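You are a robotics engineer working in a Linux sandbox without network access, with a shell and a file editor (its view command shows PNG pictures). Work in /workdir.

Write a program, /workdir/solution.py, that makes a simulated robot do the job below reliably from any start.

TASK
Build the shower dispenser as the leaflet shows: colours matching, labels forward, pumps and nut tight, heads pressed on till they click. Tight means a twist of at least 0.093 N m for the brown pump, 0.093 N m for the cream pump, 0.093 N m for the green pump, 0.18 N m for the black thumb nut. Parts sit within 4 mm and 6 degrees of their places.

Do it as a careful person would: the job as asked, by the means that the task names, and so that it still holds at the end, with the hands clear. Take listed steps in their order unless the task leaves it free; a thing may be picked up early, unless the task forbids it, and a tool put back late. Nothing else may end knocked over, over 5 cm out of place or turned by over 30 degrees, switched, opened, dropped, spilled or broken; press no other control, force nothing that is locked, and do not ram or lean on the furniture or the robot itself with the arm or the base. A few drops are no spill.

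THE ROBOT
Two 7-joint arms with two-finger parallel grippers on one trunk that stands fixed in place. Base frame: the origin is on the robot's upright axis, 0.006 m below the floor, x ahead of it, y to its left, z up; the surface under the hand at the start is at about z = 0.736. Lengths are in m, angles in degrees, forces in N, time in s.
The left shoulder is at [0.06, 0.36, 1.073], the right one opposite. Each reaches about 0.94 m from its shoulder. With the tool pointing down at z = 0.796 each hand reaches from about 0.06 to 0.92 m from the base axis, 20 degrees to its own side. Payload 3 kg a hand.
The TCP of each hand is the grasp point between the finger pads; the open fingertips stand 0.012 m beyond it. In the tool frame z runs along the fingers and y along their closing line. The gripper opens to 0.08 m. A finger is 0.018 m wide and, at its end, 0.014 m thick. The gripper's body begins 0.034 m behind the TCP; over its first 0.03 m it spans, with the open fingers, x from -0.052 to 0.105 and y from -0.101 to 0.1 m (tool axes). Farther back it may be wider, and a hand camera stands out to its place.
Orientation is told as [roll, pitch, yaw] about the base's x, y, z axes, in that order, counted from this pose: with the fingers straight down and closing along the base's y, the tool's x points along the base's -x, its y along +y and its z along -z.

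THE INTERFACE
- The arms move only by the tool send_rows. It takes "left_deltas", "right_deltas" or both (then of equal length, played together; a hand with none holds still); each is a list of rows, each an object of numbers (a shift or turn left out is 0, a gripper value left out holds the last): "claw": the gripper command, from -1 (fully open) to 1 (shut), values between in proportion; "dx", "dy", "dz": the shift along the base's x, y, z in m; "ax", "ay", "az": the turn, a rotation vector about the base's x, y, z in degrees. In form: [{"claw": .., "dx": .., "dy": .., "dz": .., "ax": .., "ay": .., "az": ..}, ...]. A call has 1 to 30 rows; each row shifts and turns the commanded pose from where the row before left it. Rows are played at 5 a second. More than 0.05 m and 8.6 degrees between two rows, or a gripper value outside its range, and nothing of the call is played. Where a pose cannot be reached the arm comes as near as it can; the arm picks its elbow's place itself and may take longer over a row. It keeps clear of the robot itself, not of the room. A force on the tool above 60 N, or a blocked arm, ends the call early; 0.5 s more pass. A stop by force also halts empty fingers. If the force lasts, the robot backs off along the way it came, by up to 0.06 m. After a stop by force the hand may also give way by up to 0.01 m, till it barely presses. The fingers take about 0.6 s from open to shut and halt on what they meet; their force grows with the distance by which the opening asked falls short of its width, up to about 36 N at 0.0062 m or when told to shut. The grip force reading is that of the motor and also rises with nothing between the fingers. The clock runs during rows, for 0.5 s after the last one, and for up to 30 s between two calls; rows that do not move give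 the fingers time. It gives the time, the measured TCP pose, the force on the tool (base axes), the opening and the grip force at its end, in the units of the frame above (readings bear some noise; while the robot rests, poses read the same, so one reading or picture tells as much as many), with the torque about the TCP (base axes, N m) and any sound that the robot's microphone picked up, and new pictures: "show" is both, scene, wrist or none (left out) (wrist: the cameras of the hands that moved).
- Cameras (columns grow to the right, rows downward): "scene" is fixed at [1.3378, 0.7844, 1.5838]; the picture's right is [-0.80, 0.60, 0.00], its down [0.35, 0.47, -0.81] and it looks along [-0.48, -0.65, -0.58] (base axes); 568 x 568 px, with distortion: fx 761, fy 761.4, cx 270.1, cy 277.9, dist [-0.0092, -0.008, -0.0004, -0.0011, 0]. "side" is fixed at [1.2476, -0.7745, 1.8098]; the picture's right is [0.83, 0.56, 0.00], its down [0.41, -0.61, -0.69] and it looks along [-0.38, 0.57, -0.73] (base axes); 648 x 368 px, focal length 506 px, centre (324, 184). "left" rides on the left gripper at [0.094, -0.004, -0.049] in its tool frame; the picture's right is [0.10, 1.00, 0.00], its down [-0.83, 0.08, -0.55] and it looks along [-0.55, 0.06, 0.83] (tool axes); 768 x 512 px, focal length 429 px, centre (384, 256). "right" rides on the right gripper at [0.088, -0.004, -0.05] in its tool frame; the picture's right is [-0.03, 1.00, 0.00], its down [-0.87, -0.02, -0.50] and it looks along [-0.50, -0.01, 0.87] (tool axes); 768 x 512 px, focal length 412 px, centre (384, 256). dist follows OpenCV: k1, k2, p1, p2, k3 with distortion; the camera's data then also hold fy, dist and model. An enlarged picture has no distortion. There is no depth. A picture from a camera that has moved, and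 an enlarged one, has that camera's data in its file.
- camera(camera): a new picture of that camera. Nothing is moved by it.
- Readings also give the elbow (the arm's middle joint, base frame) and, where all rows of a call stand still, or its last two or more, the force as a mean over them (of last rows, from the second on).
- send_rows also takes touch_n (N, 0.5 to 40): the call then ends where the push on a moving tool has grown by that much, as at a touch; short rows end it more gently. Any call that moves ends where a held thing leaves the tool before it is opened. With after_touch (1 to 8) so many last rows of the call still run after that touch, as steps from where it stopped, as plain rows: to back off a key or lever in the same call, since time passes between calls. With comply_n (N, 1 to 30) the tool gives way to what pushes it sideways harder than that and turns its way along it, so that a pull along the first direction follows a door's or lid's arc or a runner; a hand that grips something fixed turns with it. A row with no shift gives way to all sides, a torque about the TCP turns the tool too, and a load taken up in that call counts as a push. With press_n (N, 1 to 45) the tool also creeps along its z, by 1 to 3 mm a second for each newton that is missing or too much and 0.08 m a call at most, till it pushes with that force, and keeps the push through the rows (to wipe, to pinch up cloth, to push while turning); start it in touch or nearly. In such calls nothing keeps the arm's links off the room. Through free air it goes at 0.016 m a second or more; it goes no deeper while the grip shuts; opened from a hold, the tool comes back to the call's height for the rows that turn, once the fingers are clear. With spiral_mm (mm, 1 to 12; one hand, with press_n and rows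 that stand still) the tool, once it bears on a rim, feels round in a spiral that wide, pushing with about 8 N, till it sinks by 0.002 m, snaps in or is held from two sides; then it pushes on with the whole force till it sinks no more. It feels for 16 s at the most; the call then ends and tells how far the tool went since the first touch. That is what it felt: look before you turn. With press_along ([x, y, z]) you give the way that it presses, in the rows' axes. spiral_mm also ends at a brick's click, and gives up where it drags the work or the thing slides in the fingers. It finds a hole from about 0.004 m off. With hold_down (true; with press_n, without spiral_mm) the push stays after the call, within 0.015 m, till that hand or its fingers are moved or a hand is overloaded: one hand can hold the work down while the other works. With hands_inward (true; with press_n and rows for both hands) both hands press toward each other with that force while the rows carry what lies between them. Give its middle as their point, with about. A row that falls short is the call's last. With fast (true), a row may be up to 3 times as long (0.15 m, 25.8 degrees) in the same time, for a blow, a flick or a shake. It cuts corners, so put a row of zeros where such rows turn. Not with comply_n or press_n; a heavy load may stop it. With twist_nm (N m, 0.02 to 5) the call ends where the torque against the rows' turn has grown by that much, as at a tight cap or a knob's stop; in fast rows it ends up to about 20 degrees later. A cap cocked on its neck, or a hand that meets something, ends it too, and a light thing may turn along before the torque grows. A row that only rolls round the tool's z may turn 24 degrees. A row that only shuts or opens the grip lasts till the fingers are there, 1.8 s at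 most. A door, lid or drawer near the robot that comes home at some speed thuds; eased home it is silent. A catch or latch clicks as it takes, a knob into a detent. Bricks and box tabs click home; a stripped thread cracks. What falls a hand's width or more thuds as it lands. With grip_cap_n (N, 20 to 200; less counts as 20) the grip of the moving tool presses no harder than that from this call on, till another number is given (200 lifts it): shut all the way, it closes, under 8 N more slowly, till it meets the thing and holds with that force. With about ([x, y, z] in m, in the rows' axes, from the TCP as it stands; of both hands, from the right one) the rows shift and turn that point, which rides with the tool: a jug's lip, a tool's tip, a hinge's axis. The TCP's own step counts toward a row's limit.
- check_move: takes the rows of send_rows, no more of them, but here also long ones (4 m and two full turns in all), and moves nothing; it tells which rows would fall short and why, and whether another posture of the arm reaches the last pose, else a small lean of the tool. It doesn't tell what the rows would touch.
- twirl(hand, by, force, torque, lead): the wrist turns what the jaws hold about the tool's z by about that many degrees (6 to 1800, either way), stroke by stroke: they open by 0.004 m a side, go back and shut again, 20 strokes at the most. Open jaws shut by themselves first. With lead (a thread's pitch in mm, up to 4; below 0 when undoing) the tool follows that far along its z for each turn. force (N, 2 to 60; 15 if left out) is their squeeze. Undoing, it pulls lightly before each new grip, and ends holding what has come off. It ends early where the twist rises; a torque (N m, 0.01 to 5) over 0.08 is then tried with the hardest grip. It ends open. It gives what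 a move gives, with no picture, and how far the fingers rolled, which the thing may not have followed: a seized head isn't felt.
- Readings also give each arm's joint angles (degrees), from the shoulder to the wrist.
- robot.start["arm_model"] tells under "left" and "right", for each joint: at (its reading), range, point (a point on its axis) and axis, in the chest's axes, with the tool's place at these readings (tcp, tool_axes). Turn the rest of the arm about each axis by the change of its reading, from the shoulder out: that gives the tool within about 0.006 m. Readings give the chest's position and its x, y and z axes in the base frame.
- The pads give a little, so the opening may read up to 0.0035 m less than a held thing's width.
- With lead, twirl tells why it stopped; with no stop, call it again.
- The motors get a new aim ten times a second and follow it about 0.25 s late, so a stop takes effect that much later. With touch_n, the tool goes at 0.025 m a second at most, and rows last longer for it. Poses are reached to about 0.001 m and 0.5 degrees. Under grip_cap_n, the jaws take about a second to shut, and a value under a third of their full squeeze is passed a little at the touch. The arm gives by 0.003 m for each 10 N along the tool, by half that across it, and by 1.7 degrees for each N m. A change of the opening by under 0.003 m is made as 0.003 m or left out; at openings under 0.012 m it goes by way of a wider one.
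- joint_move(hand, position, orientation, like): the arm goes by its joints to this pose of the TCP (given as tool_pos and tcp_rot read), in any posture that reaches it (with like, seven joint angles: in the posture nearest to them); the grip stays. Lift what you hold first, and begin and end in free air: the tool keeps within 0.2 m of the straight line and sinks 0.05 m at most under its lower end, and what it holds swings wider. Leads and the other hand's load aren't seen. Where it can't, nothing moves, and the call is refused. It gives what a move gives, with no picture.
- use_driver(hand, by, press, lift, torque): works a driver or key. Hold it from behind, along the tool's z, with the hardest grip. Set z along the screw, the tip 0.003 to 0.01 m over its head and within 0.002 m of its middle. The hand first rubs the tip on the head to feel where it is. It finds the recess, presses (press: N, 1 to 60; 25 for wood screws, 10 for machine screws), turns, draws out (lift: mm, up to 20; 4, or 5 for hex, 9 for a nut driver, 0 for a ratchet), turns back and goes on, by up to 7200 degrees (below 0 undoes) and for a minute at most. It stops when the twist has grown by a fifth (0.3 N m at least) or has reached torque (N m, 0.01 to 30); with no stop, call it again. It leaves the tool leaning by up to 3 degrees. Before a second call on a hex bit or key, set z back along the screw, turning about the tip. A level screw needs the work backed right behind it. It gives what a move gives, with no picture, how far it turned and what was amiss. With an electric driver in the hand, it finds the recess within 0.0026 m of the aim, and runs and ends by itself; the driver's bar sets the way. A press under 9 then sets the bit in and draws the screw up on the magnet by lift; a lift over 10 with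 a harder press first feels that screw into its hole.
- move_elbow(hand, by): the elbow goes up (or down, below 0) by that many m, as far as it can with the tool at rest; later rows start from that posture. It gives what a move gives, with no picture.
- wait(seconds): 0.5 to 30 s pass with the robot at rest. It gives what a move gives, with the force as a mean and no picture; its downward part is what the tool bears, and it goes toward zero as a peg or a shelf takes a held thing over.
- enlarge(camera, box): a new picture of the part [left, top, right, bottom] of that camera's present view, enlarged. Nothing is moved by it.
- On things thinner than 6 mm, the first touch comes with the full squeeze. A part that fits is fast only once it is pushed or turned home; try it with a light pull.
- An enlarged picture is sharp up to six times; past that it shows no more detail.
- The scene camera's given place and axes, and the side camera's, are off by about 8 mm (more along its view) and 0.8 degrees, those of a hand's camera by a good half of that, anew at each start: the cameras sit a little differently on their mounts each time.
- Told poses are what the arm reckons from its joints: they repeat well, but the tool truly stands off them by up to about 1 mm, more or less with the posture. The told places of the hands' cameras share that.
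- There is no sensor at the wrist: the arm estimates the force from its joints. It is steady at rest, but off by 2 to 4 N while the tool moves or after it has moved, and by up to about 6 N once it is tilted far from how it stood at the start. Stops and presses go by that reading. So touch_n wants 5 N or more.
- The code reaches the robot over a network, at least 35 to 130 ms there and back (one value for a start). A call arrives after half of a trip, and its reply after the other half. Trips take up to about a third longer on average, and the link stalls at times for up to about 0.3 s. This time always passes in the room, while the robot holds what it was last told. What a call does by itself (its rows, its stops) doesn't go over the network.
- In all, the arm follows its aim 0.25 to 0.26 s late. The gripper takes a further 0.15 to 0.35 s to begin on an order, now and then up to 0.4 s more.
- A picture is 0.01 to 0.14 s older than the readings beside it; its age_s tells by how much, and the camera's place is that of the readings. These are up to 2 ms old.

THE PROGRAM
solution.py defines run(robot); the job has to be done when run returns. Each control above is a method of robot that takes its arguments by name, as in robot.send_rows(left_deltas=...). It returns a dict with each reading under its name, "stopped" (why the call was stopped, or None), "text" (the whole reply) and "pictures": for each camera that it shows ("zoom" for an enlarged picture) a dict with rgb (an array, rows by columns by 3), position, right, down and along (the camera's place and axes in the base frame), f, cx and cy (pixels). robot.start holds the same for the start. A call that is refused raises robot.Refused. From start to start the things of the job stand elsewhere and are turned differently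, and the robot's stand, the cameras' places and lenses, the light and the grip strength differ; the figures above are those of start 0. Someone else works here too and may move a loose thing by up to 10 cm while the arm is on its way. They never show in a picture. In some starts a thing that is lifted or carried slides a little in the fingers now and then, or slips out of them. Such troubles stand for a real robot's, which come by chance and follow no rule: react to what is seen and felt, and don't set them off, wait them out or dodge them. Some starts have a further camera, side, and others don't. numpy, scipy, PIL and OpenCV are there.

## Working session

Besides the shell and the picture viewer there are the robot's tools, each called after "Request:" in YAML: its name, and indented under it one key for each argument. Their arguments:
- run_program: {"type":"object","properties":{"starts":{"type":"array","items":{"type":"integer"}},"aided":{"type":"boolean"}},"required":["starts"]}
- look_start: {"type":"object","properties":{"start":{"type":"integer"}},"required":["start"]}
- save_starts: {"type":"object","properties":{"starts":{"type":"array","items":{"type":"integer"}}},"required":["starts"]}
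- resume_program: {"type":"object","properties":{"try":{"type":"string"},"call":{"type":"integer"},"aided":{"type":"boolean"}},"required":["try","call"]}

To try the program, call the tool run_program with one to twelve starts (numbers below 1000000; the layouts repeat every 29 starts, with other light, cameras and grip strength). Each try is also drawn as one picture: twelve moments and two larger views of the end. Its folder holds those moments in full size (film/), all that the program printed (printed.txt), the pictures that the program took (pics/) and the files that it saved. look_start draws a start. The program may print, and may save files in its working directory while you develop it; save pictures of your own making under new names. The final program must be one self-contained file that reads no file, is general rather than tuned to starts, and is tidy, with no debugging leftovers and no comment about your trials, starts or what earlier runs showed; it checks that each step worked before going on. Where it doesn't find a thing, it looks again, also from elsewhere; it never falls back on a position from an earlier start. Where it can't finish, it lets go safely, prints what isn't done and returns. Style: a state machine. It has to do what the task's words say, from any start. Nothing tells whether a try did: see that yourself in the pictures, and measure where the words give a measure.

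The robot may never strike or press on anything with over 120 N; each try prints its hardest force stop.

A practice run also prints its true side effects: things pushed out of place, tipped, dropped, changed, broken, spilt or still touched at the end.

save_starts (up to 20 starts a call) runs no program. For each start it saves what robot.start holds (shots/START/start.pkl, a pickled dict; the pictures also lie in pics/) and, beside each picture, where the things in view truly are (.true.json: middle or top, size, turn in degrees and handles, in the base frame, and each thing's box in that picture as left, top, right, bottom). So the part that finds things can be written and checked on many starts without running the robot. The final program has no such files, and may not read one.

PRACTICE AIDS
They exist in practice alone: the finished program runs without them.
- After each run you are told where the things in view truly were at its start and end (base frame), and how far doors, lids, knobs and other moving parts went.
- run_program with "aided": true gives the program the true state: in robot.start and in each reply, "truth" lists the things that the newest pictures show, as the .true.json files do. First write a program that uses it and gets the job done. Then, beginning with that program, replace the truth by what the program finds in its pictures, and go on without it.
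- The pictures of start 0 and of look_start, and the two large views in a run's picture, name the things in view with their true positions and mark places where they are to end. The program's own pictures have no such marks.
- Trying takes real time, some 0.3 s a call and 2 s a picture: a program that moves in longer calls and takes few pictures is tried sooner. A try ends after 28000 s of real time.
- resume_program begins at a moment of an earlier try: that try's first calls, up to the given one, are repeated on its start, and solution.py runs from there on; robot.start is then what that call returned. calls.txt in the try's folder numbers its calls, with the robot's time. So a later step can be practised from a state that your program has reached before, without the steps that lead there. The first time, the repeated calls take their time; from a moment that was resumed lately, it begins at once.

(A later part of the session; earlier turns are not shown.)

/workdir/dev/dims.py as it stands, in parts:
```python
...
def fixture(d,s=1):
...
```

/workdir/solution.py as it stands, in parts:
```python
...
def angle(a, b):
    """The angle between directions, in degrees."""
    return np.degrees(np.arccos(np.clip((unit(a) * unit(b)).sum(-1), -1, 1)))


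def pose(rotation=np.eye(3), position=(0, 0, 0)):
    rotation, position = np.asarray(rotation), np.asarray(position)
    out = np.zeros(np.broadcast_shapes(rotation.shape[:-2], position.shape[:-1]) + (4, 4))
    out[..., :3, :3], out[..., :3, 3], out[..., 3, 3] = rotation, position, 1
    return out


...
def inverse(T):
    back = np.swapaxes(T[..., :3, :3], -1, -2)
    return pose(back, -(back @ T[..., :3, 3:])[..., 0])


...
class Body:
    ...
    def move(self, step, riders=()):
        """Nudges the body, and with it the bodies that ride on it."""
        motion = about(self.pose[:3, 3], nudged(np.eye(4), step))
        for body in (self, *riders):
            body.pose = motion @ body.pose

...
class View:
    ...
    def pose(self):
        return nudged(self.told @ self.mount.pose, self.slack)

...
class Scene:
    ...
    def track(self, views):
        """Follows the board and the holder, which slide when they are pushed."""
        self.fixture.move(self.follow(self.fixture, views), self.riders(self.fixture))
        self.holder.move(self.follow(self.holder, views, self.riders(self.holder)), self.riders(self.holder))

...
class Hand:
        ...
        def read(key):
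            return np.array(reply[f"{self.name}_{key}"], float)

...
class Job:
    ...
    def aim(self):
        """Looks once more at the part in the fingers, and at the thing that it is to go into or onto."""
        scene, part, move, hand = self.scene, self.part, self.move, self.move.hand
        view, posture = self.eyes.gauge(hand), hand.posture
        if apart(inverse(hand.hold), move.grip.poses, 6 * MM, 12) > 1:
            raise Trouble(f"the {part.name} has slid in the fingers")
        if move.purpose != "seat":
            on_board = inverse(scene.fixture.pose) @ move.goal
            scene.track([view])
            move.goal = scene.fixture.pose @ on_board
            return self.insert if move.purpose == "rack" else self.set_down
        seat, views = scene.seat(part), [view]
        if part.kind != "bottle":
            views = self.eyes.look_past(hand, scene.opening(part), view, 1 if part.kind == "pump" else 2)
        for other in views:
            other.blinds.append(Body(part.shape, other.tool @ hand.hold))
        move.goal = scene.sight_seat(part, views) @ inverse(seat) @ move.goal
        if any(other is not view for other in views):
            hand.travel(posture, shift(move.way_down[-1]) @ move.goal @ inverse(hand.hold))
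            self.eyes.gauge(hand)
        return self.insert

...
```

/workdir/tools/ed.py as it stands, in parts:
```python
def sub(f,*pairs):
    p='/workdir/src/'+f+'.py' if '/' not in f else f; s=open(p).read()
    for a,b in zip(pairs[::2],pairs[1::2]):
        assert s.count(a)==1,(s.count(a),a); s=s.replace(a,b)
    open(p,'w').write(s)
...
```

```bash
cd /workdir; cat LIMIT; cat tools/build.py; cat tools/ed.py; sed -n 1,390p src/g_job.py
```

```text
25
import glob,sys,re
parts=[re.sub(r'\Afrom \w+ import \*\n','',open(f).read()).strip('\n') for f in sorted(glob.glob('/workdir/src/[a-z]_*.py'))]
s='\n\n\n'.join(parts)+'\n'
if 'dev' in sys.argv: s+='\n\n'+open('/workdir/dev/dj.py').read()
open('/workdir/solution.py','w').write(s); print(len(s.splitlines()),'lines')
def sub(f,*pairs):
    p='/workdir/src/'+f+'.py' if '/' not in f else f; s=open(p).read()
    for a,b in zip(pairs[::2],pairs[1::2]):
        assert s.count(a)==1,(s.count(a),a); s=s.replace(a,b)
    open(p,'w').write(s)
def between(f,a,b,new):
    """replace from marker a up to (not including) marker b"""
    p='/workdir/src/'+f+'.py'; s=open(p).read(); assert s.count(a)==1,(s.count(a),a)
    i=s.index(a); j=s.index(b,i+1) if b else len(s); open(p,'w').write(s[:i]+new+s[j:])
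from f_plan import *
# ---------------------------------------------------------------- looking

# Where a camera stands over the board and the point that it looks at: outward along it, and towards the robot.
BOARD_SIGHTS = [((x, y), (0.9 * x, 0)) for x, y in ((0.36, 0.17), (0.12, 0.17), (0.12, -0.15), (0.36, -0.15))]


class Eyes:
    """Takes the hands' cameras to where they see what is wanted."""

    def __init__(self, scene, hands):
        self.scene, self.hands = scene, hands

    def survey(self, board, sights=BOARD_SIGHTS):
        """Views from high above the board. Each hand takes these sights on its own side."""
        views, offsets = [], box((0, 0.07, 0.14), (0, 0.06, 0.12), [0])
        board = board if board[1, 0] > 0 else board @ turn(Z, 180)
        for hand, mirror in zip(self.hands, ([1, 1, 1], [-1, 1, 1])):
            for eye, target in sights:
                eyes, target = (offsets + [*eye, 0.42]) * mirror, np.r_[target, 0] * mirror
                tools, costs = hand.aims(apply(board, eyes), apply(board, target))
                costs = costs + 8 * norm(offsets)[:, None] + 0.5 * np.abs(tools[..., :3, 0] @ board[:3, 0])
                choice = hand.choose(tools.reshape(-1, 4, 4), costs.ravel())
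                if choice:
                    hand.travel(*choice[1:])
                    views.append(hand.picture())
            hand.park()
        return views

    def look_round(self, board):
        """Views of what stands beyond the board's ends and behind its back."""
        back = np.sign(board[1, 0])
        behind, beyond = ((0.12, -0.08 * back), (0.08, 0.38 * back)), ((0.5, 0.18), (0.55, 0.05 * back - 0.03))
        return self.survey(board, [behind, beyond])

    def look_at(self, points, subject=None, count=2, nearest=0.22, facing=None):
        """Views of the points from directions well apart; if normals are given, of a face with one of them."""
        target, others, views = points.mean(0), self.scene.bodies([subject]), []
        bearing, slant, _ = box(ALL_ROUND[::3] + 30 * self.scene.random.random(), (8, 22, 36, 50, 62), [0]).T
        directions = (turn(Z, bearing) @ turn(Y, slant))[:, :3, 2]
        hidden = [np.any([body.hides(points, target + 0.3 * way, MM) for body in others], axis=0).mean()
                  for way in directions]
        costs, distances = 5 * np.array(hidden) + ((slant - 30) / 45) ** 2, nearest + np.array([0, 0.08, 0.18])
        if facing is not None:
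            costs[angle(directions[:, None], facing).min(1) > 60] = np.inf
        for _ in range(count):
            choices = []
            for hand in self.hands:
                tools, leans = hand.aims((target + np.multiply.outer(distances, directions)).reshape(-1, 3), target)
                total = 0.5 * leans + np.add.outer(4 * distances, costs).reshape(-1, 1) + 0.4 * hand.parked
                choice = hand.choose(tools.reshape(-1, 4, 4), total.ravel())
                choices += [(*choice, hand)] if choice else []
            if choices:
                _, posture, tool, hand = min(choices, key=lambda choice: choice[0])
                hand.travel(posture, tool)
                views.append(hand.picture())
                costs += 3 * np.exp(-(angle(directions, views[-1].eye - target) / 40) ** 2)
        return views

    def look_past(self, hand, target, view, count):
        """Views of a point from different sides, past what the hand holds. view is the one from where it is now."""
        scene, home, views = self.scene, hand.aim, []
        rolls, offsets = np.arange(-120, 121, 30), box(*[np.arange(-2, 3) * 0.05] * 2, (0, 0.03, 0.07))
        tools = (shift(offsets)[:, None] @ about(target, turn(Z, rolls)) @ home).reshape(-1, 4, 4)
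        costs = np.add.outer(norm(offsets) / 0.06, np.abs(rolls) / 120).ravel()
        keep = np.all([view.sees(apply(home @ inverse(tools), target - drop * Z), [hand.load], 3 * MM)
                       for drop in (0, 0.01)], axis=0)
        keep = np.flatnonzero(keep)[np.argsort(costs[keep])[:150]]
        postures, able = hand.chain.solve(tools[keep], hand.posture, 25)
        able &= (hand.chain.strain(postures) < 1.2) & (hand.room(postures, scene.obstacles([hand.load])) > 8 * MM)
        tools, costs = tools[keep], np.where(able | (costs[keep] == 0), costs[keep], np.inf)
        eyes = apply(tools @ inverse(home), view.eye)
        others = scene.bodies([hand.load])
        costs[[any(body.hides(target[None], eye)[0] for body in others) for eye in eyes]] = np.inf
        while len(views) < count and np.isfinite(costs).any():
            k = costs.argmin()
            if costs[k] > 0:
                hand.travel(postures[k], tools[k])
            views.append(hand.picture() if costs[k] > 0 else view)
            costs += 3 * np.cos(np.radians(heading(eyes - target) - heading(eyes[k] - target))) ** 2
            costs[k] = np.inf
        return views

    def gauge(self, hand):
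        """Finds how a part sits in the fingers, where it may slide and pivot. Gives the view that showed it."""
        def fitted(start):
            part.pose = start
            fit(part, [view], (3, 2, 1), others, PINCHED, axes)
            doubt = 0.1 * np.tanh(apart(part.pose, before, 6 * MM, 7))
            return agreement(part, [view], others, 0.7 * MM) - doubt, part.pose

        part, view, axes = hand.load, hand.picture(), hand.pose[:3, :3]
        others, before = self.scene.bodies([part]), hand.pose @ hand.hold
        poses = hand.pose @ turn(Y, np.arange(-30, 31, 3)) @ hand.hold
        spins = turn(Z, np.arange(-24, 25, 4) if part.kind == "head" else [0])
        spun = (poses[:, None] @ spins).reshape(-1, 4, 4)
        slips = box(np.arange(-8, 9), [0], np.arange(-4, 9)) * 1.5 * MM @ axes.T
        scores = likeness(part.shape, spun, slips, [view], others, 1.5 * MM)
        slid = (shift(slips[scores.argmax(1)]) @ spun)[np.argsort(-scores.max(1))[:5]]
        sunk = shift(box([0], [0], (-3, -5, -7, -9)) * MM)[:, None] @ poses[9:-9]
        found = [fitted(start) for start in (*poses[5:-5], *before @ spins, *slid, *sunk.reshape(-1, 4, 4))]
        if max(score for score, _ in found) < 0.3:
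            slips = box(np.linspace(-0.5, 0.5, 11), [0], (0, 0.1, 0.2)) * part.shape.radius @ axes.T
            found += [fitted(shift(slip) @ start) for slip in slips for start in poses[7:-7:3]]
        score, part.pose = max(found, key=lambda item: item[0])
        if score > 0.2:
            fit(part, [view], (1, 0.7), others, PINCHED + [0, 0, 0, 0, 0.015, 0], axes)
            hand.sighted(view.eye)
        part.pose = hand.pose @ hand.hold
        return view


# ---------------------------------------------------------------- the job

MOST_SURVEYS, MOST_TRIES, MOST_TROUBLES = 3, 14, 80
# A part has gone into its place once it is less than so many millimetres above its goal.
ENTERED = {"bottle": 18.0, "pump": 2.0, "plate": 3.5, "nut": 10.0, "head": 5.5}
# The pitch (mm) of each thread, the twist (N m) it is given, well over what counts as tight, and where it is gripped.
THREADS = {"pump": (3.0, 0.17, 19.0), "nut": (1.0, 0.3, 14.5)}
HOVER = np.array([0.05 * Z])
# Offsets (tool x, y) at which a part is tried when it does not go in at once.
PECKS = np.vstack([0 * X] + [ring(radius, 0, sides=sides)[np.argsort(np.arange(sides) % (sides // 2), kind="stable")]
                             for radius, sides in ((1.3, 6), (2.5, 12))]) * MM


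class Job:
    """The state machine. Each state is a method that does one thing, checks it and gives the next state."""

    def __init__(self, robot):
        self.robot, self.scene = robot, Scene()
        self.hands = [Hand(robot, name, self.scene) for name in HANDS]
        self.hands[0].other, self.hands[1].other = self.hands[::-1]
        self.eyes = Eyes(self.scene, self.hands)
        self.part = self.move = self.fresh = None
        self.to_shift, self.setbacks = [], []
        self.surveys = self.troubles = 0

    def run(self, state):
        """Goes from state to state. Whatever goes wrong in one, the hands are made safe first."""
        while state:
            try:
                state = state()
            except Exception as trouble:
                print(f"Trouble: {trouble}")
                self.troubles += 1
                state = self.recover if state != self.finish else self.report

    @property
    def due(self):
        """The parts of the leaflet's first step that is not complete."""
        pending = [part for part in self.scene.parts.values() if not part.done]
        return [part for part in pending if STEPS.index(part.kind) == min(STEPS.index(p.kind) for p in pending)]

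    # -- finding out what to do

    def survey(self):
        """Finds the board, the holder, what stands round them and the parts."""
        scene, pictures = self.scene, dict(self.robot.start["pictures"])
        self.surveys += 1
        for hand in self.hands:
            hand.slide(shift(Z * max(1.15 - hand.pose[2, 3], 0)) @ hand.pose, 0.04, claw=-0.25)
        for hand in self.hands:
            hand.park()
        for name in pictures if self.surveys > 1 else ():
            pictures[name] = self.robot.camera(camera=name)["pictures"][name]
        board = find_board([View(picture) for picture in pictures.values()])
        askew = turn(Z, 8 * (self.surveys - 1))
        views = [] if board is None else self.eyes.survey(board @ askew)
        found = views and find_fixture(board, views)
        if not found:
            raise Trouble("the holder and its board were not found")
        views += self.eyes.look_round(found[0].pose @ askew)
        scene.furnish(*found)
        views = [scene.balance(view) for view in views]
        scene.leaflet = find_leaflet(scene.table, views) or scene.leaflet
        scene.basket = find_basket(scene.table, views) or scene.basket
        if not (scene.leaflet and scene.basket) and self.surveys < MOST_SURVEYS:
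            scene.fixture = None
            raise Trouble("the leaflet or the basket was not found")
        for part in scene.parts.values():
            scene.find(part, views)
        scene.read_order(views)
        for part in scene.loose():
            if part.kind == "bottle":
                scene.read_label(part, views)
        self.to_shift = [part for part in scene.loose() if boxed_in(scene, self.hands, part)]
        return self.choose

    def choose(self):
        """Picks the part to deal with next: one that is missing, one that must be shifted, or one that is due."""
        def rank(part):
            return Planner(self.scene, self.hands, part).pick_cost + part.tries // 3 * 4 - 4 * (part is self.part)

        if self.scene.fixture is None:
            return self.survey if self.surveys < MOST_SURVEYS else self.finish
        due = [part for part in self.due if part.tries < MOST_TRIES]
        if not due or self.troubles > MOST_TROUBLES:
            return self.finish
        missing = [part for part in self.scene.parts.values() if part.pose is None and (part in due or not part.sought)]
        self.to_shift = [part for part in self.to_shift if part in self.scene.loose() and part.tries < MOST_TRIES // 2]
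        if missing or self.to_shift or len(due) == 1:
            self.part = (missing + self.to_shift + due)[0]
        else:
            self.part = min(due, key=rank)
        self.part.tries += 1
        if missing:
            return self.search
        return self.plan if self.part is self.fresh else self.inspect

    def search(self):
        """Looks for a missing part, first where it was last and then at whatever has not been seen yet."""
        scene, part, views = self.scene, self.part, []
        cells = apply(scene.table, box(np.arange(-0.48, 0.5, 0.02), np.arange(-0.3, 0.26, 0.02), [0.022]))
        if part.hope is None:
            near = scene.fixture.middle if part.last_seen is None else part.last_seen
            part.hope = 0.05 + np.exp(-(norm((cells - near)[:, :2]) / 0.12) ** 2)
            part.hope *= scene.clearance(cells[:, None]) > 4 * MM
        hope, neighbours = part.hope, norm(cells[:, None] - cells) < 0.07
        for _ in range(8):
            patch = neighbours[(neighbours @ hope).argmax()]
            patch = cells[patch & (hope > 0.3 * hope[patch].max())]
            views = views[-2:] + self.eyes.look_at(patch, nearest=0.3)
            part.sought = not (views and scene.find(part, views))
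            if not part.sought:
                return self.inspect
            for view in views[-2:]:
                hope[view.sees(cells, scene.bodies()) & (norm(cells - view.eye) < 0.45)] *= 0.2
            hope[norm(cells - patch.mean(0)) < 0.07] *= 0.3
        part.tries += 3
        raise Trouble(f"the {part.name} was not found")

    def inspect(self):
        """Looks at the part from close by, and at whatever lies round it."""
        scene, part = self.scene, self.part
        points, before = apply(part.pose, part.shape.skin[::len(part.shape.skin) // 40]), part.centre
        views = self.eyes.look_at(points[scene.clearance(points[:, None], [part]) > -MM], part)
        if not views:
            raise Trouble(f"the {part.name} cannot be looked at")
        scene.review(views, part)
        if not scene.find(part, views) or norm(part.centre - before) > 0.05:
            return self.choose
        for _ in range(3 if part.kind == "bottle" else 0):
            doubtful = scene.read_label(part, views)
            if len(doubtful):
                labels = apply(part.pose, ring(BOTTLE_HALF, LABEL_ROWS[0], sides=4) * scene.unit)
                views += self.eyes.look_at(labels, part, 1, facing=doubtful)
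        self.fresh, part.hope = part, None
        return self.judge

    def judge(self):
        """Decides from what was seen whether the part is home, needs fastening or has to be taken up.
        A head that has clicked would lift the dispenser along, so it is only looked at again."""
        part = self.part
        beside, above, tilted, turned = self.scene.misfit(part)
        if part in self.due and part.faced and beside < 4.5 and above < 12.5 and tilted < 10 and turned < 5:
            home = above < 3 and (tilted < 5 or part.kind == "head")
            part.done = home and (part.fastened or part.kind in ("bottle", "plate"))
            if part.kind in THREADS and not part.done and part.tries < MOST_TRIES:
                part.tries += 1
                return self.screw
        if part.kind == "head" and part.fastened:
            self.fresh, part.tries = None, part.tries + 3
        if part in self.to_shift and part.handled and not boxed_in(self.scene, self.hands, part):
            self.to_shift.remove(part)
        return self.choose if part.handled else self.plan

    def plan(self):
        """Works out how to bring the part nearer to its seat."""
        part, self.fresh = self.part, None
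        planner = Planner(self.scene, self.hands, part)
        part.pose = planner.place
        other = None if planner.picks else hindrance(self.scene, self.hands, part)
        if other and other.tries < MOST_TRIES // 2:
            self.to_shift.insert(0, other)
            return self.choose
        barred = [purpose for purpose in self.setbacks if planner.holder and self.setbacks.count(purpose) > 1]
        self.move = planner.best(barred if part in self.due and part.faced else barred + ["seat"])
        if not planner.holder:
            return self.approach if self.move else self.contrive
        if not self.move:
            raise Trouble(f"there is no clear way to set the {part.name} down")
        return self.carry

    def contrive(self):
        """Works out how to get at a part that no plain move reaches."""
        coaxer = Coaxer(self.scene, self.hands, self.part)
        self.move = coaxer.to_room()
        if not self.move or self.part.tries > MOST_TRIES // 3:
            found = easing(self.scene, self.hands, self.part)
            if found:
                self.scene.eased.append(found[0])
                self.move = found[1]
                return self.ease
        self.move = self.move or coaxer.graze() or coaxer.nudge()
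        if not self.move:
            self.part.tries += 2
            self.scene.mishaps.clear()
            self.to_shift = [part for part in self.to_shift if part is not self.part]
            raise Trouble(f"there is no clear way to move the {self.part.name}")
        return self.approach

    def ease(self):
        """Slides the leaflet or the board a little with the fingertips, and sees where everything is then."""
        scene, move, hand, body = self.scene, self.move, self.move.hand, self.scene.eased[-1]
        hand.jaws(move.opening)
        hand.travel(move.pick_posture, shift(move.way_in[-1]) @ move.entry)
        if hand.enter(move.entry):
            hand.slide(shift(move.way_out[-1]) @ move.entry, 0.004, touch_n=25)
            short = norm(move.way_out[-1] - difference(move.entry, hand.pose)[:3])
            body.move(max(1 - short / EASING, 0) * difference(body.pose, move.goal), scene.riders(body))
        hand.withdraw(np.vstack([0 * Z, move.way_in]) - 8 * MM * unit(move.way_out[-1]))
        views = self.eyes.survey(scene.fixture.pose @ shift(np.mean(BOARD_Y) * scene.unit * Y))
        views += self.eyes.look_round(scene.fixture.pose)
        scene.track(views)
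        scene.leaflet = find_leaflet(scene.table, views) or scene.leaflet
        for part in scene.loose():
            scene.find(part, views)
        return self.choose

    # -- taking a part

    def approach(self):
        """Brings the open fingers near the part and makes sure that it is still there."""
        scene, part, move, hand = self.scene, self.part, self.move, self.move.hand
        if hand.width > move.opening + 3 * MM:
            hand.jaws(move.opening)
        hand.travel(move.pick_posture, shift(move.way_in[-1]) @ part.pose @ move.entry)
        hand.jaws(move.opening)
        view, others = hand.picture(), scene.bodies([part])
        if view.sees(apply(part.pose, part.shape.rough_skin), others).mean() > (0.15 if part.kind == "plate" else 0.4):
            fit(part, [view], (4, 2.5, 1.5, 1), others, NUDGED)
            gone = scene.credit(part, [view]) < 0.55 * part.clarity and agreement(part, [view], others) < 0.55
            if gone and not scene.dread(hand.pose) > 0.5:
                scene.mishaps.append(hand.pose)
                raise Trouble(f"the {part.name} is not where it was")
        return self.grasp if move.grip else self.shove

    def shove(self):
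        """Slides a part that cannot be lifted along the board, between the fingers or ahead of them."""
        part, move, hand = self.part, self.move, self.move.hand
        tool, part.handled = part.pose @ move.entry, True
        self.scene.mishaps.append(tool)
        if not hand.enter(tool):
            raise Trouble(f"the hand met something on its way to the {part.name}")
        if move.purpose == "shove":
            hand.jaws(0)
        raised, end = shift(move.way_out) @ tool
        if hand.slide(raised, touch_n=15):
            hand.slide(end, 0.005, touch_n=8)
        part.pose = shift(difference(end, hand.aim)[:3]) @ move.goal
        if move.purpose == "shove":
            hand.jaws(0.018)
        hand.withdraw(np.vstack([0 * Z, move.way_in]) - 3 * MM * unit(move.way_out[-1]))
        return self.inspect

    def grasp(self):
        """Closes the fingers on the part and lifts it clear."""
        part, move, hand = self.part, self.move, self.move.hand
        tool, hover, part.handled, part.fastened = part.pose @ move.entry, hand.aim, True, False
        if hand.enter(tool):
            hand.jaws(0)
            may_swivel = part.kind == "head" and move.grip.costs >= 2
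            if max(move.grip.widths - (15 if may_swivel else 6) * MM, EMPTY) < hand.width < move.grip.widths + 3 * MM:
                short = (inverse(hand.pose) @ tool)[:3, 3] * [1, 0, 1]
                hand.take(part, move.grip, shift(short) @ inverse(move.grip.poses))
                self.setbacks = []
                if hand.withdraw(move.way_out):
                    return self.gauge
                hand.slide(tool, touch_n=15)
            hand.let_go(move.opening)
        hand.haven = hover
        self.scene.mishaps.append(tool)
        raise Trouble(f"the fingers did not get the {part.name}")

    def gauge(self):
        """Sees how the part sits in the fingers, and plans anew if that is not as meant."""
        hand = self.move.hand
        self.eyes.gauge(hand)
        as_meant = apart(inverse(hand.hold), self.move.grip.poses, 4 * MM, 8) < 1
        return self.carry if as_meant and not self.setbacks else self.plan

    # -- setting it down

    def carry(self):
        """Takes the part to just above where it is to go."""
        move, hand = self.move, self.move.hand
        hand.travel(move.place_posture, shift(move.way_down[-1]) @ move.goal @ inverse(hand.hold))
        return self.aim

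    def aim(self):
```

```bash
cd /workdir; sed -n 455,700p src/g_job.py; grep -n "^def angle" -A6 src/a_geometry.py
```

```text
    # -- fastening it

    def hover(self, point, opening):
        """Brings a hand upright over a point of the part. Gives the hand, and its pose for where the point is seen."""
        scene, part, choices = self.scene, self.part, []
        tools = shift(point) @ turn(Z, ALL_ROUND) @ pose(TOOL_DOWN)
        for hand in self.hands:
            postures, costs = hand.reach_along(tools, [HOVER], scene.obstacles([part]))
            costs += np.abs(postures[:, 6] - (hand.chain.low + hand.chain.high)[6] / 2) + 0.4 * hand.parked
            choices.append((costs.min(), hand, postures[costs.argmin()], tools[costs.argmin()]))
        cost, hand, posture, tool = min(choices, key=lambda choice: choice[0])
        if cost == np.inf:
            raise Trouble(f"no hand reaches the {part.name} from above")
        hand.travel(posture, shift(HOVER[0]) @ tool)
        hand.jaws(opening)
        before = part.centre
        fit(part, [hand.picture()], (4, 2.5, 1.5, 1), scene.bodies([part]), SHIFTED)
        return hand, shift(part.centre - before) @ tool

    def push(self):
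        """Pushes a head that has not clicked yet with the shut fingertips."""
        hand, tool = self.hover(self.part.pose[:3, 3] + (HEAD * self.scene.unit + 0.016) * Z, 0)
        hand.clicked = False
        self.part.fastened = hand.enter(tool) and hand.press_down()
        hand.withdraw(HOVER)
        return self.inspect

    def screw(self):
        """Runs a pump or the nut down its thread from above. It is tight once it has borne the twist twice running."""
        scene, part = self.scene, self.part
        lead, torque, height = THREADS[part.kind]
        opening, above = np.ptp(part.shape.solids[0][:, 0]) + 0.012, max(scene.misfit(part)[1], 0) * scene.unit
        hand, tool = self.hover(part.pose[:3, 3] + height * scene.unit * Z, opening)
        if not hand.enter(tool):
            raise Trouble(f"the fingers met something on their way to the {part.name}")
        left, part.fastened = 360 * (above + 2 * MM) / (lead * MM) + 180, False
        while left > 30 and not part.fastened:
            left -= max(hand.twirl(min(left, 1800), lead), 90)
            if "twist" in hand.stopped:
                hand.slide(pose(tool[:3, :3], hand.aim[:3, 3]))
                part.fastened = all(hand.wring(torque, opening) for _ in range(2))
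            elif hand.stopped:
                break
        part.pose = shift(part.pose[:3, 3] - np.clip(tool[2, 3] - hand.pose[2, 3], 0, above) * Z)
        hand.jaws(opening)
        hand.withdraw(HOVER)
        return self.inspect

    # -- when things go wrong, and the end

    def recover(self):
        """Takes the hands back to free air after a step has failed."""
        self.fresh = None
        for hand in self.hands:
            haven, hand.haven = hand.haven, None
            if haven is not None and apart(hand.pose, haven, 3 * MM, 3) > 1:
                hand.slide(haven, touch_n=20)
        if any(hand.load for hand in self.hands):
            self.setbacks.append(self.move and self.move.purpose)
            return self.gauge if self.move and len(self.setbacks) < 7 else self.put_down
        return self.choose

    def put_down(self):
        """Lowers what the hand holds till it rests, and lets go."""
        hand = next(hand for hand in self.hands if hand.load)
        hand.haven = hand.aim
        try:
            hand.slide(shift(-Z * self.scene.lift(hand.load)) @ hand.aim, 0.004, touch_n=6)
        finally:
            hand.let_go(hand.width + 0.01)
        return self.recover

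    def finish(self):
        """Takes both hands clear of the work."""
        for hand in self.hands:
            hand.park()
        return self.report

    def report(self):
        """Tells what is left undone."""
        pending = [part.name for part in self.scene.parts.values() if not part.done]
        if not self.scene.parts:
            print("Nothing is done: the holder was not found.")
        elif pending:
            print("Not done:", ", ".join(pending))
        else:
            print("The dispenser is built.")


def run(robot):
    job = Job(robot)
    job.run(job.survey)
33:def angle(a, b):
34-    """The angle between directions, in degrees."""
35-    return np.degrees(np.arccos(np.clip((unit(a) * unit(b)).sum(-1), -1, 1)))
36-
37-
38-def pose(rotation=np.eye(3), position=(0, 0, 0)):
39-    rotation, position = np.asarray(rotation), np.asarray(position)
```

```bash
cd /workdir/tools; cat > e7.py <<'EOF'
from ed import *
sub('g_job', """            on_board = inverse(scene.fixture.pose) @ move.goal
            scene.track([view])
            move.goal""", """            on_board = inverse(scene.fixture.pose) @ move.goal
            if angle(view.pose[:3, 2], -Z) < 55:
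                scene.track([view])
            move.goal""")
EOF
PYTHONPATH=. python e7.py; cd ..; python tools/build.py; awk 'length>120{print FILENAME": "FNR}' solution.py; python -m pyflakes solution.py 2>&1 | head; python -c "import ast;ast.parse(open('solution.py').read())"; grep -n "open(\|import \|print(" solution.py; sed -n 1,330p solution.py
```

```text
2792 lines
python3.13: No module named pyflakes
1:import copy
2:import itertools
3:import re
4:import warnings
5:from dataclasses import dataclass, replace
6:from functools import cache, cached_property
8:import cv2
9:import numpy as np
10:from scipy import ndimage, special
11:from scipy.spatial import ConvexHull, cKDTree
12:from scipy.spatial.transform import Rotation
2389:                print(f"Trouble: {trouble}")
2783:            print("Nothing is done: the holder was not found.")
2785:            print("Not done:", ", ".join(pending))
2787:            print("The dispenser is built.")
import copy
import itertools
import re
import warnings
from dataclasses import dataclass, replace
from functools import cache, cached_property

import cv2
import numpy as np
from scipy import ndimage, special
from scipy.spatial import ConvexHull, cKDTree
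from scipy.spatial.transform import Rotation

MM = 0.001
X, Y, Z = np.eye(3)
ALL_ROUND, SQUARE = np.arange(0, 360, 10), (0, 90, 180, 270)
HANDS = ("left", "right")
COLOURS = ("brown", "cream", "green")
STEPS = ("bottle", "pump", "plate", "nut", "head")


# ---------------------------------------------------------------- poses

def unit(v):
    v = np.asarray(v, float)
    return v / np.maximum(np.linalg.norm(v, axis=-1, keepdims=True), 1e-12)


def norm(v):
    return np.linalg.norm(v, axis=-1)


def angle(a, b):
    """The angle between directions, in degrees."""
    return np.degrees(np.arccos(np.clip((unit(a) * unit(b)).sum(-1), -1, 1)))


def pose(rotation=np.eye(3), position=(0, 0, 0)):
    rotation, position = np.asarray(rotation), np.asarray(position)
    out = np.zeros(np.broadcast_shapes(rotation.shape[:-2], position.shape[:-1]) + (4, 4))
    out[..., :3, :3], out[..., :3, 3], out[..., 3, 3] = rotation, position, 1
    return out


def shift(vector):
    return pose(position=vector)


def turn(axis, degrees):
    vector = np.radians(np.asarray(degrees, float))[..., None] * unit(axis)
    return pose(Rotation.from_rotvec(vector).as_matrix())


def about(point, motion):
    """The same motion, taken about this point instead of the origin."""
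    return shift(point) @ motion @ shift(-np.asarray(point))


def swing(a, b):
    """The shortest turn that takes direction a to direction b."""
    axis = np.cross(a, b)
    return turn(axis if norm(axis) > 1e-9 else np.cross(a, [0.3, 0.5, 0.7]), angle(a, b))


def frame(z, y, position=(0, 0, 0)):
    """A pose with this z axis and its y axis as near to y as can be."""
    z, x = np.broadcast_arrays(unit(z), unit(np.cross(y, z)))
    return pose(np.stack([x, np.cross(z, x), z], -1), position)


def inverse(T):
    back = np.swapaxes(T[..., :3, :3], -1, -2)
    return pose(back, -(back @ T[..., :3, 3:])[..., 0])


def apply(T, points):
    points = np.asarray(points, float)
    if points.ndim == 1:
        return T[..., :3, :3] @ points + T[..., :3, 3]
    return points @ np.swapaxes(T[..., :3, :3], -1, -2) + T[..., None, :3, 3]


def nudged(T, step):
    """T shifted by step[:3] and turned about its own origin by the rotation vector step[3:]."""
    step = np.asarray(step)
    return pose(Rotation.from_rotvec(step[..., 3:6]).as_matrix() @ T[..., :3, :3], T[..., :3, 3] + step[..., :3])


def difference(A, B):
    """The step with which nudged() takes A to B."""
    spin = Rotation.from_matrix(B[..., :3, :3] @ np.swapaxes(A[..., :3, :3], -1, -2)).as_rotvec()
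    return np.concatenate([B[..., :3, 3] - A[..., :3, 3], spin], -1)


def apart(A, B, metres, degrees):
    """How far apart two poses are, where a shift of so many metres or a turn of so many degrees counts as one."""
    return norm(difference(A, B) / np.repeat([metres, np.radians(degrees)], 3))


def line(A, B, metres, degrees):
    """Poses on the straight way from A (left out) to B, at most so far apart."""
    step = difference(A, B)
    count = int(max(norm(step[:3]) / metres, np.degrees(norm(step[3:])) / degrees)) + 1
    return nudged(A, np.linspace(0, 1, count + 1)[1:, None] * step)


def along(ways, step=0.012):
    """Offsets along ways that lead from zero through their corners."""
    corners = np.concatenate([np.zeros_like(ways[..., :1, :]), ways], -2)
    legs = [np.linspace(a, b, int(norm(b - a).max(initial=0) / step) + 2)[1:]
            for a, b in itertools.pairwise(np.moveaxis(corners, -2, 0))]
    return np.concatenate([corners[None, ..., 0, :]] + legs)


def tilt(T):
    return angle(T[..., :3, 2], Z)


def heading(direction):
    return np.degrees(np.arctan2(direction[..., 1], direction[..., 0]))


def compass(degrees):
    a = np.radians(degrees)
    return np.stack([np.cos(a), np.sin(a), np.zeros_like(a)], -1)


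def wrap(degrees, period=360):
    return (degrees + period / 2) % period - period / 2


# ---------------------------------------------------------------- shapes

def box(xs, ys, zs):
    return np.array(list(itertools.product(xs, ys, zs)), float)


def ring(radius, z, x=0.0, y=0.0, sides=32):
    return radius * compass(np.arange(sides) * 360 / sides) + [x, y, z]


def lathe(profile, x=0.0, y=0.0, sides=32):
    return np.vstack([ring(radius, z, x, y, sides) for radius, z in profile])


def oblong(half_x, half_y, z, radius=0.0, x=0.0, y=0.0):
    """The outline of a level rectangle with rounded corners."""
    arcs = []
    for k, (sx, sy) in enumerate([(1, 1), (-1, 1), (-1, -1), (1, -1)]):
        arc = radius * compass(90 * k + np.linspace(0, 90, 5 if radius else 1))
        arcs.append(arc + [x + sx * (half_x - radius), y + sy * (half_y - radius), z])
    return np.vstack(arcs)


def thinned(points, grain):
    return points[np.unique(np.round(points / grain), axis=0, return_index=True)[1]]


class Shape:
    """Convex solids, given by their corners, and outlines drawn on their faces (holes, print).

    Sizes come in millimetres and are multiplied by scale. The shape keeps samples of its edges,
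    to be compared with pictures, and of its skin, to keep the robot clear of it.
    """

    def __init__(self, solids, marks=(), scale=1.0, spacing=2.0, grain=2.5):
        self.solids, self.planes, self.grain = [], [], grain * MM
        self._triangles = []
        edges = []
        for corners in solids:
            edges += self._add_solid(np.asarray(corners) * MM * scale)
        for outline, normal in marks:
            outline = np.asarray(outline) * MM * scale
            edges += [(a, b, normal, normal, True) for a, b in zip(outline, np.roll(outline, 1, 0))]
        self._sample_edges(edges, spacing * MM * scale)
        self.corners = np.vstack(self.solids or self.points)
        self.middle = (self.corners.min(0) + self.corners.max(0)) / 2
        self.radius = norm(self.corners - self.middle).max()

    def _add_solid(self, corners):
        hull = ConvexHull(corners)
        self.solids.append(corners[hull.vertices])
        self.planes.append(np.unique(hull.equations.round(6), axis=0))
        self._triangles += list(corners[hull.simplices])
        normals, edges = hull.equations[:, :3], {}
        for face, (triangle, neighbours) in enumerate(zip(hull.simplices, hull.neighbors)):
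            for k, other in enumerate(neighbours):
                bend = normals[face] @ normals[other]
                if face < other and bend < 0.99999:
                    a, b = sorted((triangle[k - 1], triangle[k - 2]))
                    edges[a, b] = (corners[a], corners[b], normals[face], normals[other], bend < 0.5)
        return [edges[key] for key in sorted(edges)]

    def _sample_edges(self, edges, spacing):
        a, b, one, two, sharp = (np.array(column) for column in zip(*edges))
        counts = np.maximum(np.round(norm(b - a) / spacing), 1).astype(int)
        edge = np.repeat(np.arange(len(a)), counts)
        along = np.concatenate([(np.arange(n) + 0.5) / n for n in counts])
        points = a[edge] + along[:, None] * (b - a)[edge]
        bare = np.ones(len(points), bool)
        for out, back in ((one[edge], two[edge]), (two[edge], one[edge])):
            probe = points + 0.2 * MM * out - 0.05 * MM * back
            for planes in self.planes:
                bare &= (probe @ planes[:, :3].T + planes[:, 3]).max(1) > 0
        edge = edge[bare]
        self.points, self.tangents, self.sharp = points[bare], unit(b - a)[edge], sharp[edge]
        self.one, self.two = one[edge], two[edge]
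        self.lengths = (norm(b - a) / counts / spacing)[edge]

    @cached_property
    def skin(self):
        points = []
        for triangle in self._triangles:
            sides = norm(np.roll(triangle, 1, 0) - np.roll(triangle, 2, 0))
            tip, a, b = np.roll(triangle, -sides.argmin(), 0)
            base = np.linspace(a, b, int(1.5 * sides.min() / self.grain) + 2)
            points.append(np.linspace(base, tip, int(1.5 * sides.max() / self.grain) + 2).reshape(-1, 3))
        points = np.vstack([self.corners, self.points[self.sharp]] + points)
        return thinned(points, self.grain)

    @cached_property
    def rough_skin(self):
        return thinned(self.skin, np.clip(np.sqrt(len(self.skin) / 500), 1, 2.2) * self.grain)

    def outline(self, eyes):
        """Which edge samples show from each eye, leaving aside what hides them."""
        one, two = (eyes @ normals.T > (normals * self.points).sum(1) for normals in (self.one, self.two))
        return (one != two) | (self.sharp & one)

    def hides(self, points, eye, swell=0.0):
        """Which points this shape, grown by swell, hides from eye."""
        sight = eye - points
        reach = norm(sight)
        sight = sight / reach[:, None]
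        hidden = np.zeros(len(points), bool)
        for corners, planes in zip(self.solids, self.planes):
            middle = corners.mean(0)
            near = ~hidden & (norm(np.cross(middle - points, sight)) < norm(corners - middle).max() + 2 * swell)
            if near.any():
                height = points[near] @ planes[:, :3].T + planes[:, 3] - swell + 0.05 * MM
                rate = sight[near] @ planes[:, :3].T + 1e-12
                crossing = -height / rate
                enter = np.where(rate < 0, crossing, 0).max(1).clip(0)
                leave = np.where(rate > 0, crossing, np.inf).min(1)
                hidden[near] = enter < np.minimum(leave, reach[near])
        return hidden


class Body:
    """A shape at a place."""

    def __init__(self, shape, place=None):
        self.shape, self.pose = shape, place

    @property
    def middle(self):
        return apply(self.pose, self.shape.middle)

    def move(self, step, riders=()):
        """Nudges the body, and with it the bodies that ride on it."""
        motion = about(self.pose[:3, 3], nudged(np.eye(4), step))
        for body in (self, *riders):
            body.pose = motion @ body.pose

    def hides(self, points, eye, swell=0.0):
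        if norm(np.cross(self.middle - eye, unit(points - eye))).min(initial=9) > self.shape.radius + swell:
            return np.zeros(len(points), bool)
        back = inverse(self.pose)
        return self.shape.hides(apply(back, points), apply(back, eye), swell)

    def clearances(self, points, most):
        """How far each point is outside the body, counted up to most; below zero inside it."""
        local, gaps = apply(inverse(self.pose), points), np.full(points.shape[:-1], most)
        for corners, planes in zip(self.shape.solids, self.shape.planes):
            near = ((local > corners.min(0) - most) & (local < corners.max(0) + most)).all(-1)
            gaps[near] = np.minimum(gaps[near], (local[near] @ planes[:, :3].T + planes[:, 3]).max(1))
        return gaps


# ---------------------------------------------------------------- the kit

# Proportions of the kit in millimetres. Its true size, like every place, is measured anew at each start.
# The fixture (board, holder and rack) has its origin on the board under the holder's middle,
# x along the row of pockets towards the rack, and y to the back.
BOARD_X, BOARD_Y, BOARD_DEPTH = (-347.5, 347.5), (-170.8, 110.5), 8.8
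POCKETS = np.array([(x, -11.4, 7.0) for x in (-62, 0, 62)])
POCKET_RIM, TAG_Y = 41.8, -39.5
POST = np.array([0, 35.6, 104.2])
STUD_TOP = 119.7
RACK_HOLES = np.array([(238.6 + x, 49.6, 69.1) for x in (-60, 0, 60)])
BOTTLE_HALF, SHOULDER, MOUTH = 22.5, 80.1, 91.7
LABEL_ROWS = (51.3, 57.4, 62.0)  # the name, and the blank rows under and over it
COLLAR_RADIUS, COLLAR, BOSS_TOP, STEM_TOP, TUBE_END = 14.86, 16.9, 25.1, 42.9, -65.8
HEAD_RADIUS, HEAD = 12.05, 18.6
NUT_RADIUS, NUT = 11.6, 15.0
PLATE_HALF, PLATE_BACK, PLATE, LIP_Y, LIP = 89.3, 60.0, 2.0, -22.2, 15.3
SEAT_HEIGHTS = {"bottle": 0.0, "pump": 80.8, "head": 113.9}
LEAFLET_HALF, LEAFLET_SIDE = 195.5, ((-87, 2), (47, 250), (50, 248.5), (92, 0), (-84, 0))
PUMP_PERCH = 7.0  # how far above its seat a pump rests before it is screwed home


def rod(a, b, radius):
    a, b = np.array(a, float), np.array(b, float)
    return apply(frame(b - a, X, a), lathe([(radius, 0), (radius, norm(b - a))], sides=12))


def board_shape(scale):
    return Shape([box(BOARD_X, BOARD_Y, (-BOARD_DEPTH, 0))], scale=scale, spacing=8)


def bench_pieces():
    """The solids and marks of the board with its rack."""
    rack_x, rack_y, rack_z = RACK_HOLES[1]
    across = (rack_y - 21.5, rack_y + 21.5)
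    solids = [box(BOARD_X, BOARD_Y, (-BOARD_DEPTH, 0)),
              box((rack_x - 88, rack_x + 88), across, (rack_z - 7, rack_z)),
              box((rack_x - 88, rack_x - 81), across, (0, rack_z - 7)),
              box((rack_x + 81, rack_x + 88), across, (0, rack_z - 7))]
    return solids, [(ring(7.55, z, x, y, 16), Z) for x, y, z in RACK_HOLES]


def holder_pieces():
    row = POCKETS[1, 1]
    solids = [np.vstack([oblong(103, 51.2, z, 10.6) for z in (0, 6)]),
              box((-91.9, 91.9), (row - 26.6, row + 26.6), (6, POCKET_RIM)),
              lathe([(6.45, 6), (6.45, POST[2])], *POST[:2], sides=24),
              lathe([(2.6, POST[2]), (2.6, STUD_TOP - 0.8), (1.8, STUD_TOP)], *POST[:2], sides=12)]
    return solids, [(oblong(23.45, 23.45, POCKET_RIM, 0, x, y), Z) for x, y, _ in POCKETS]
```

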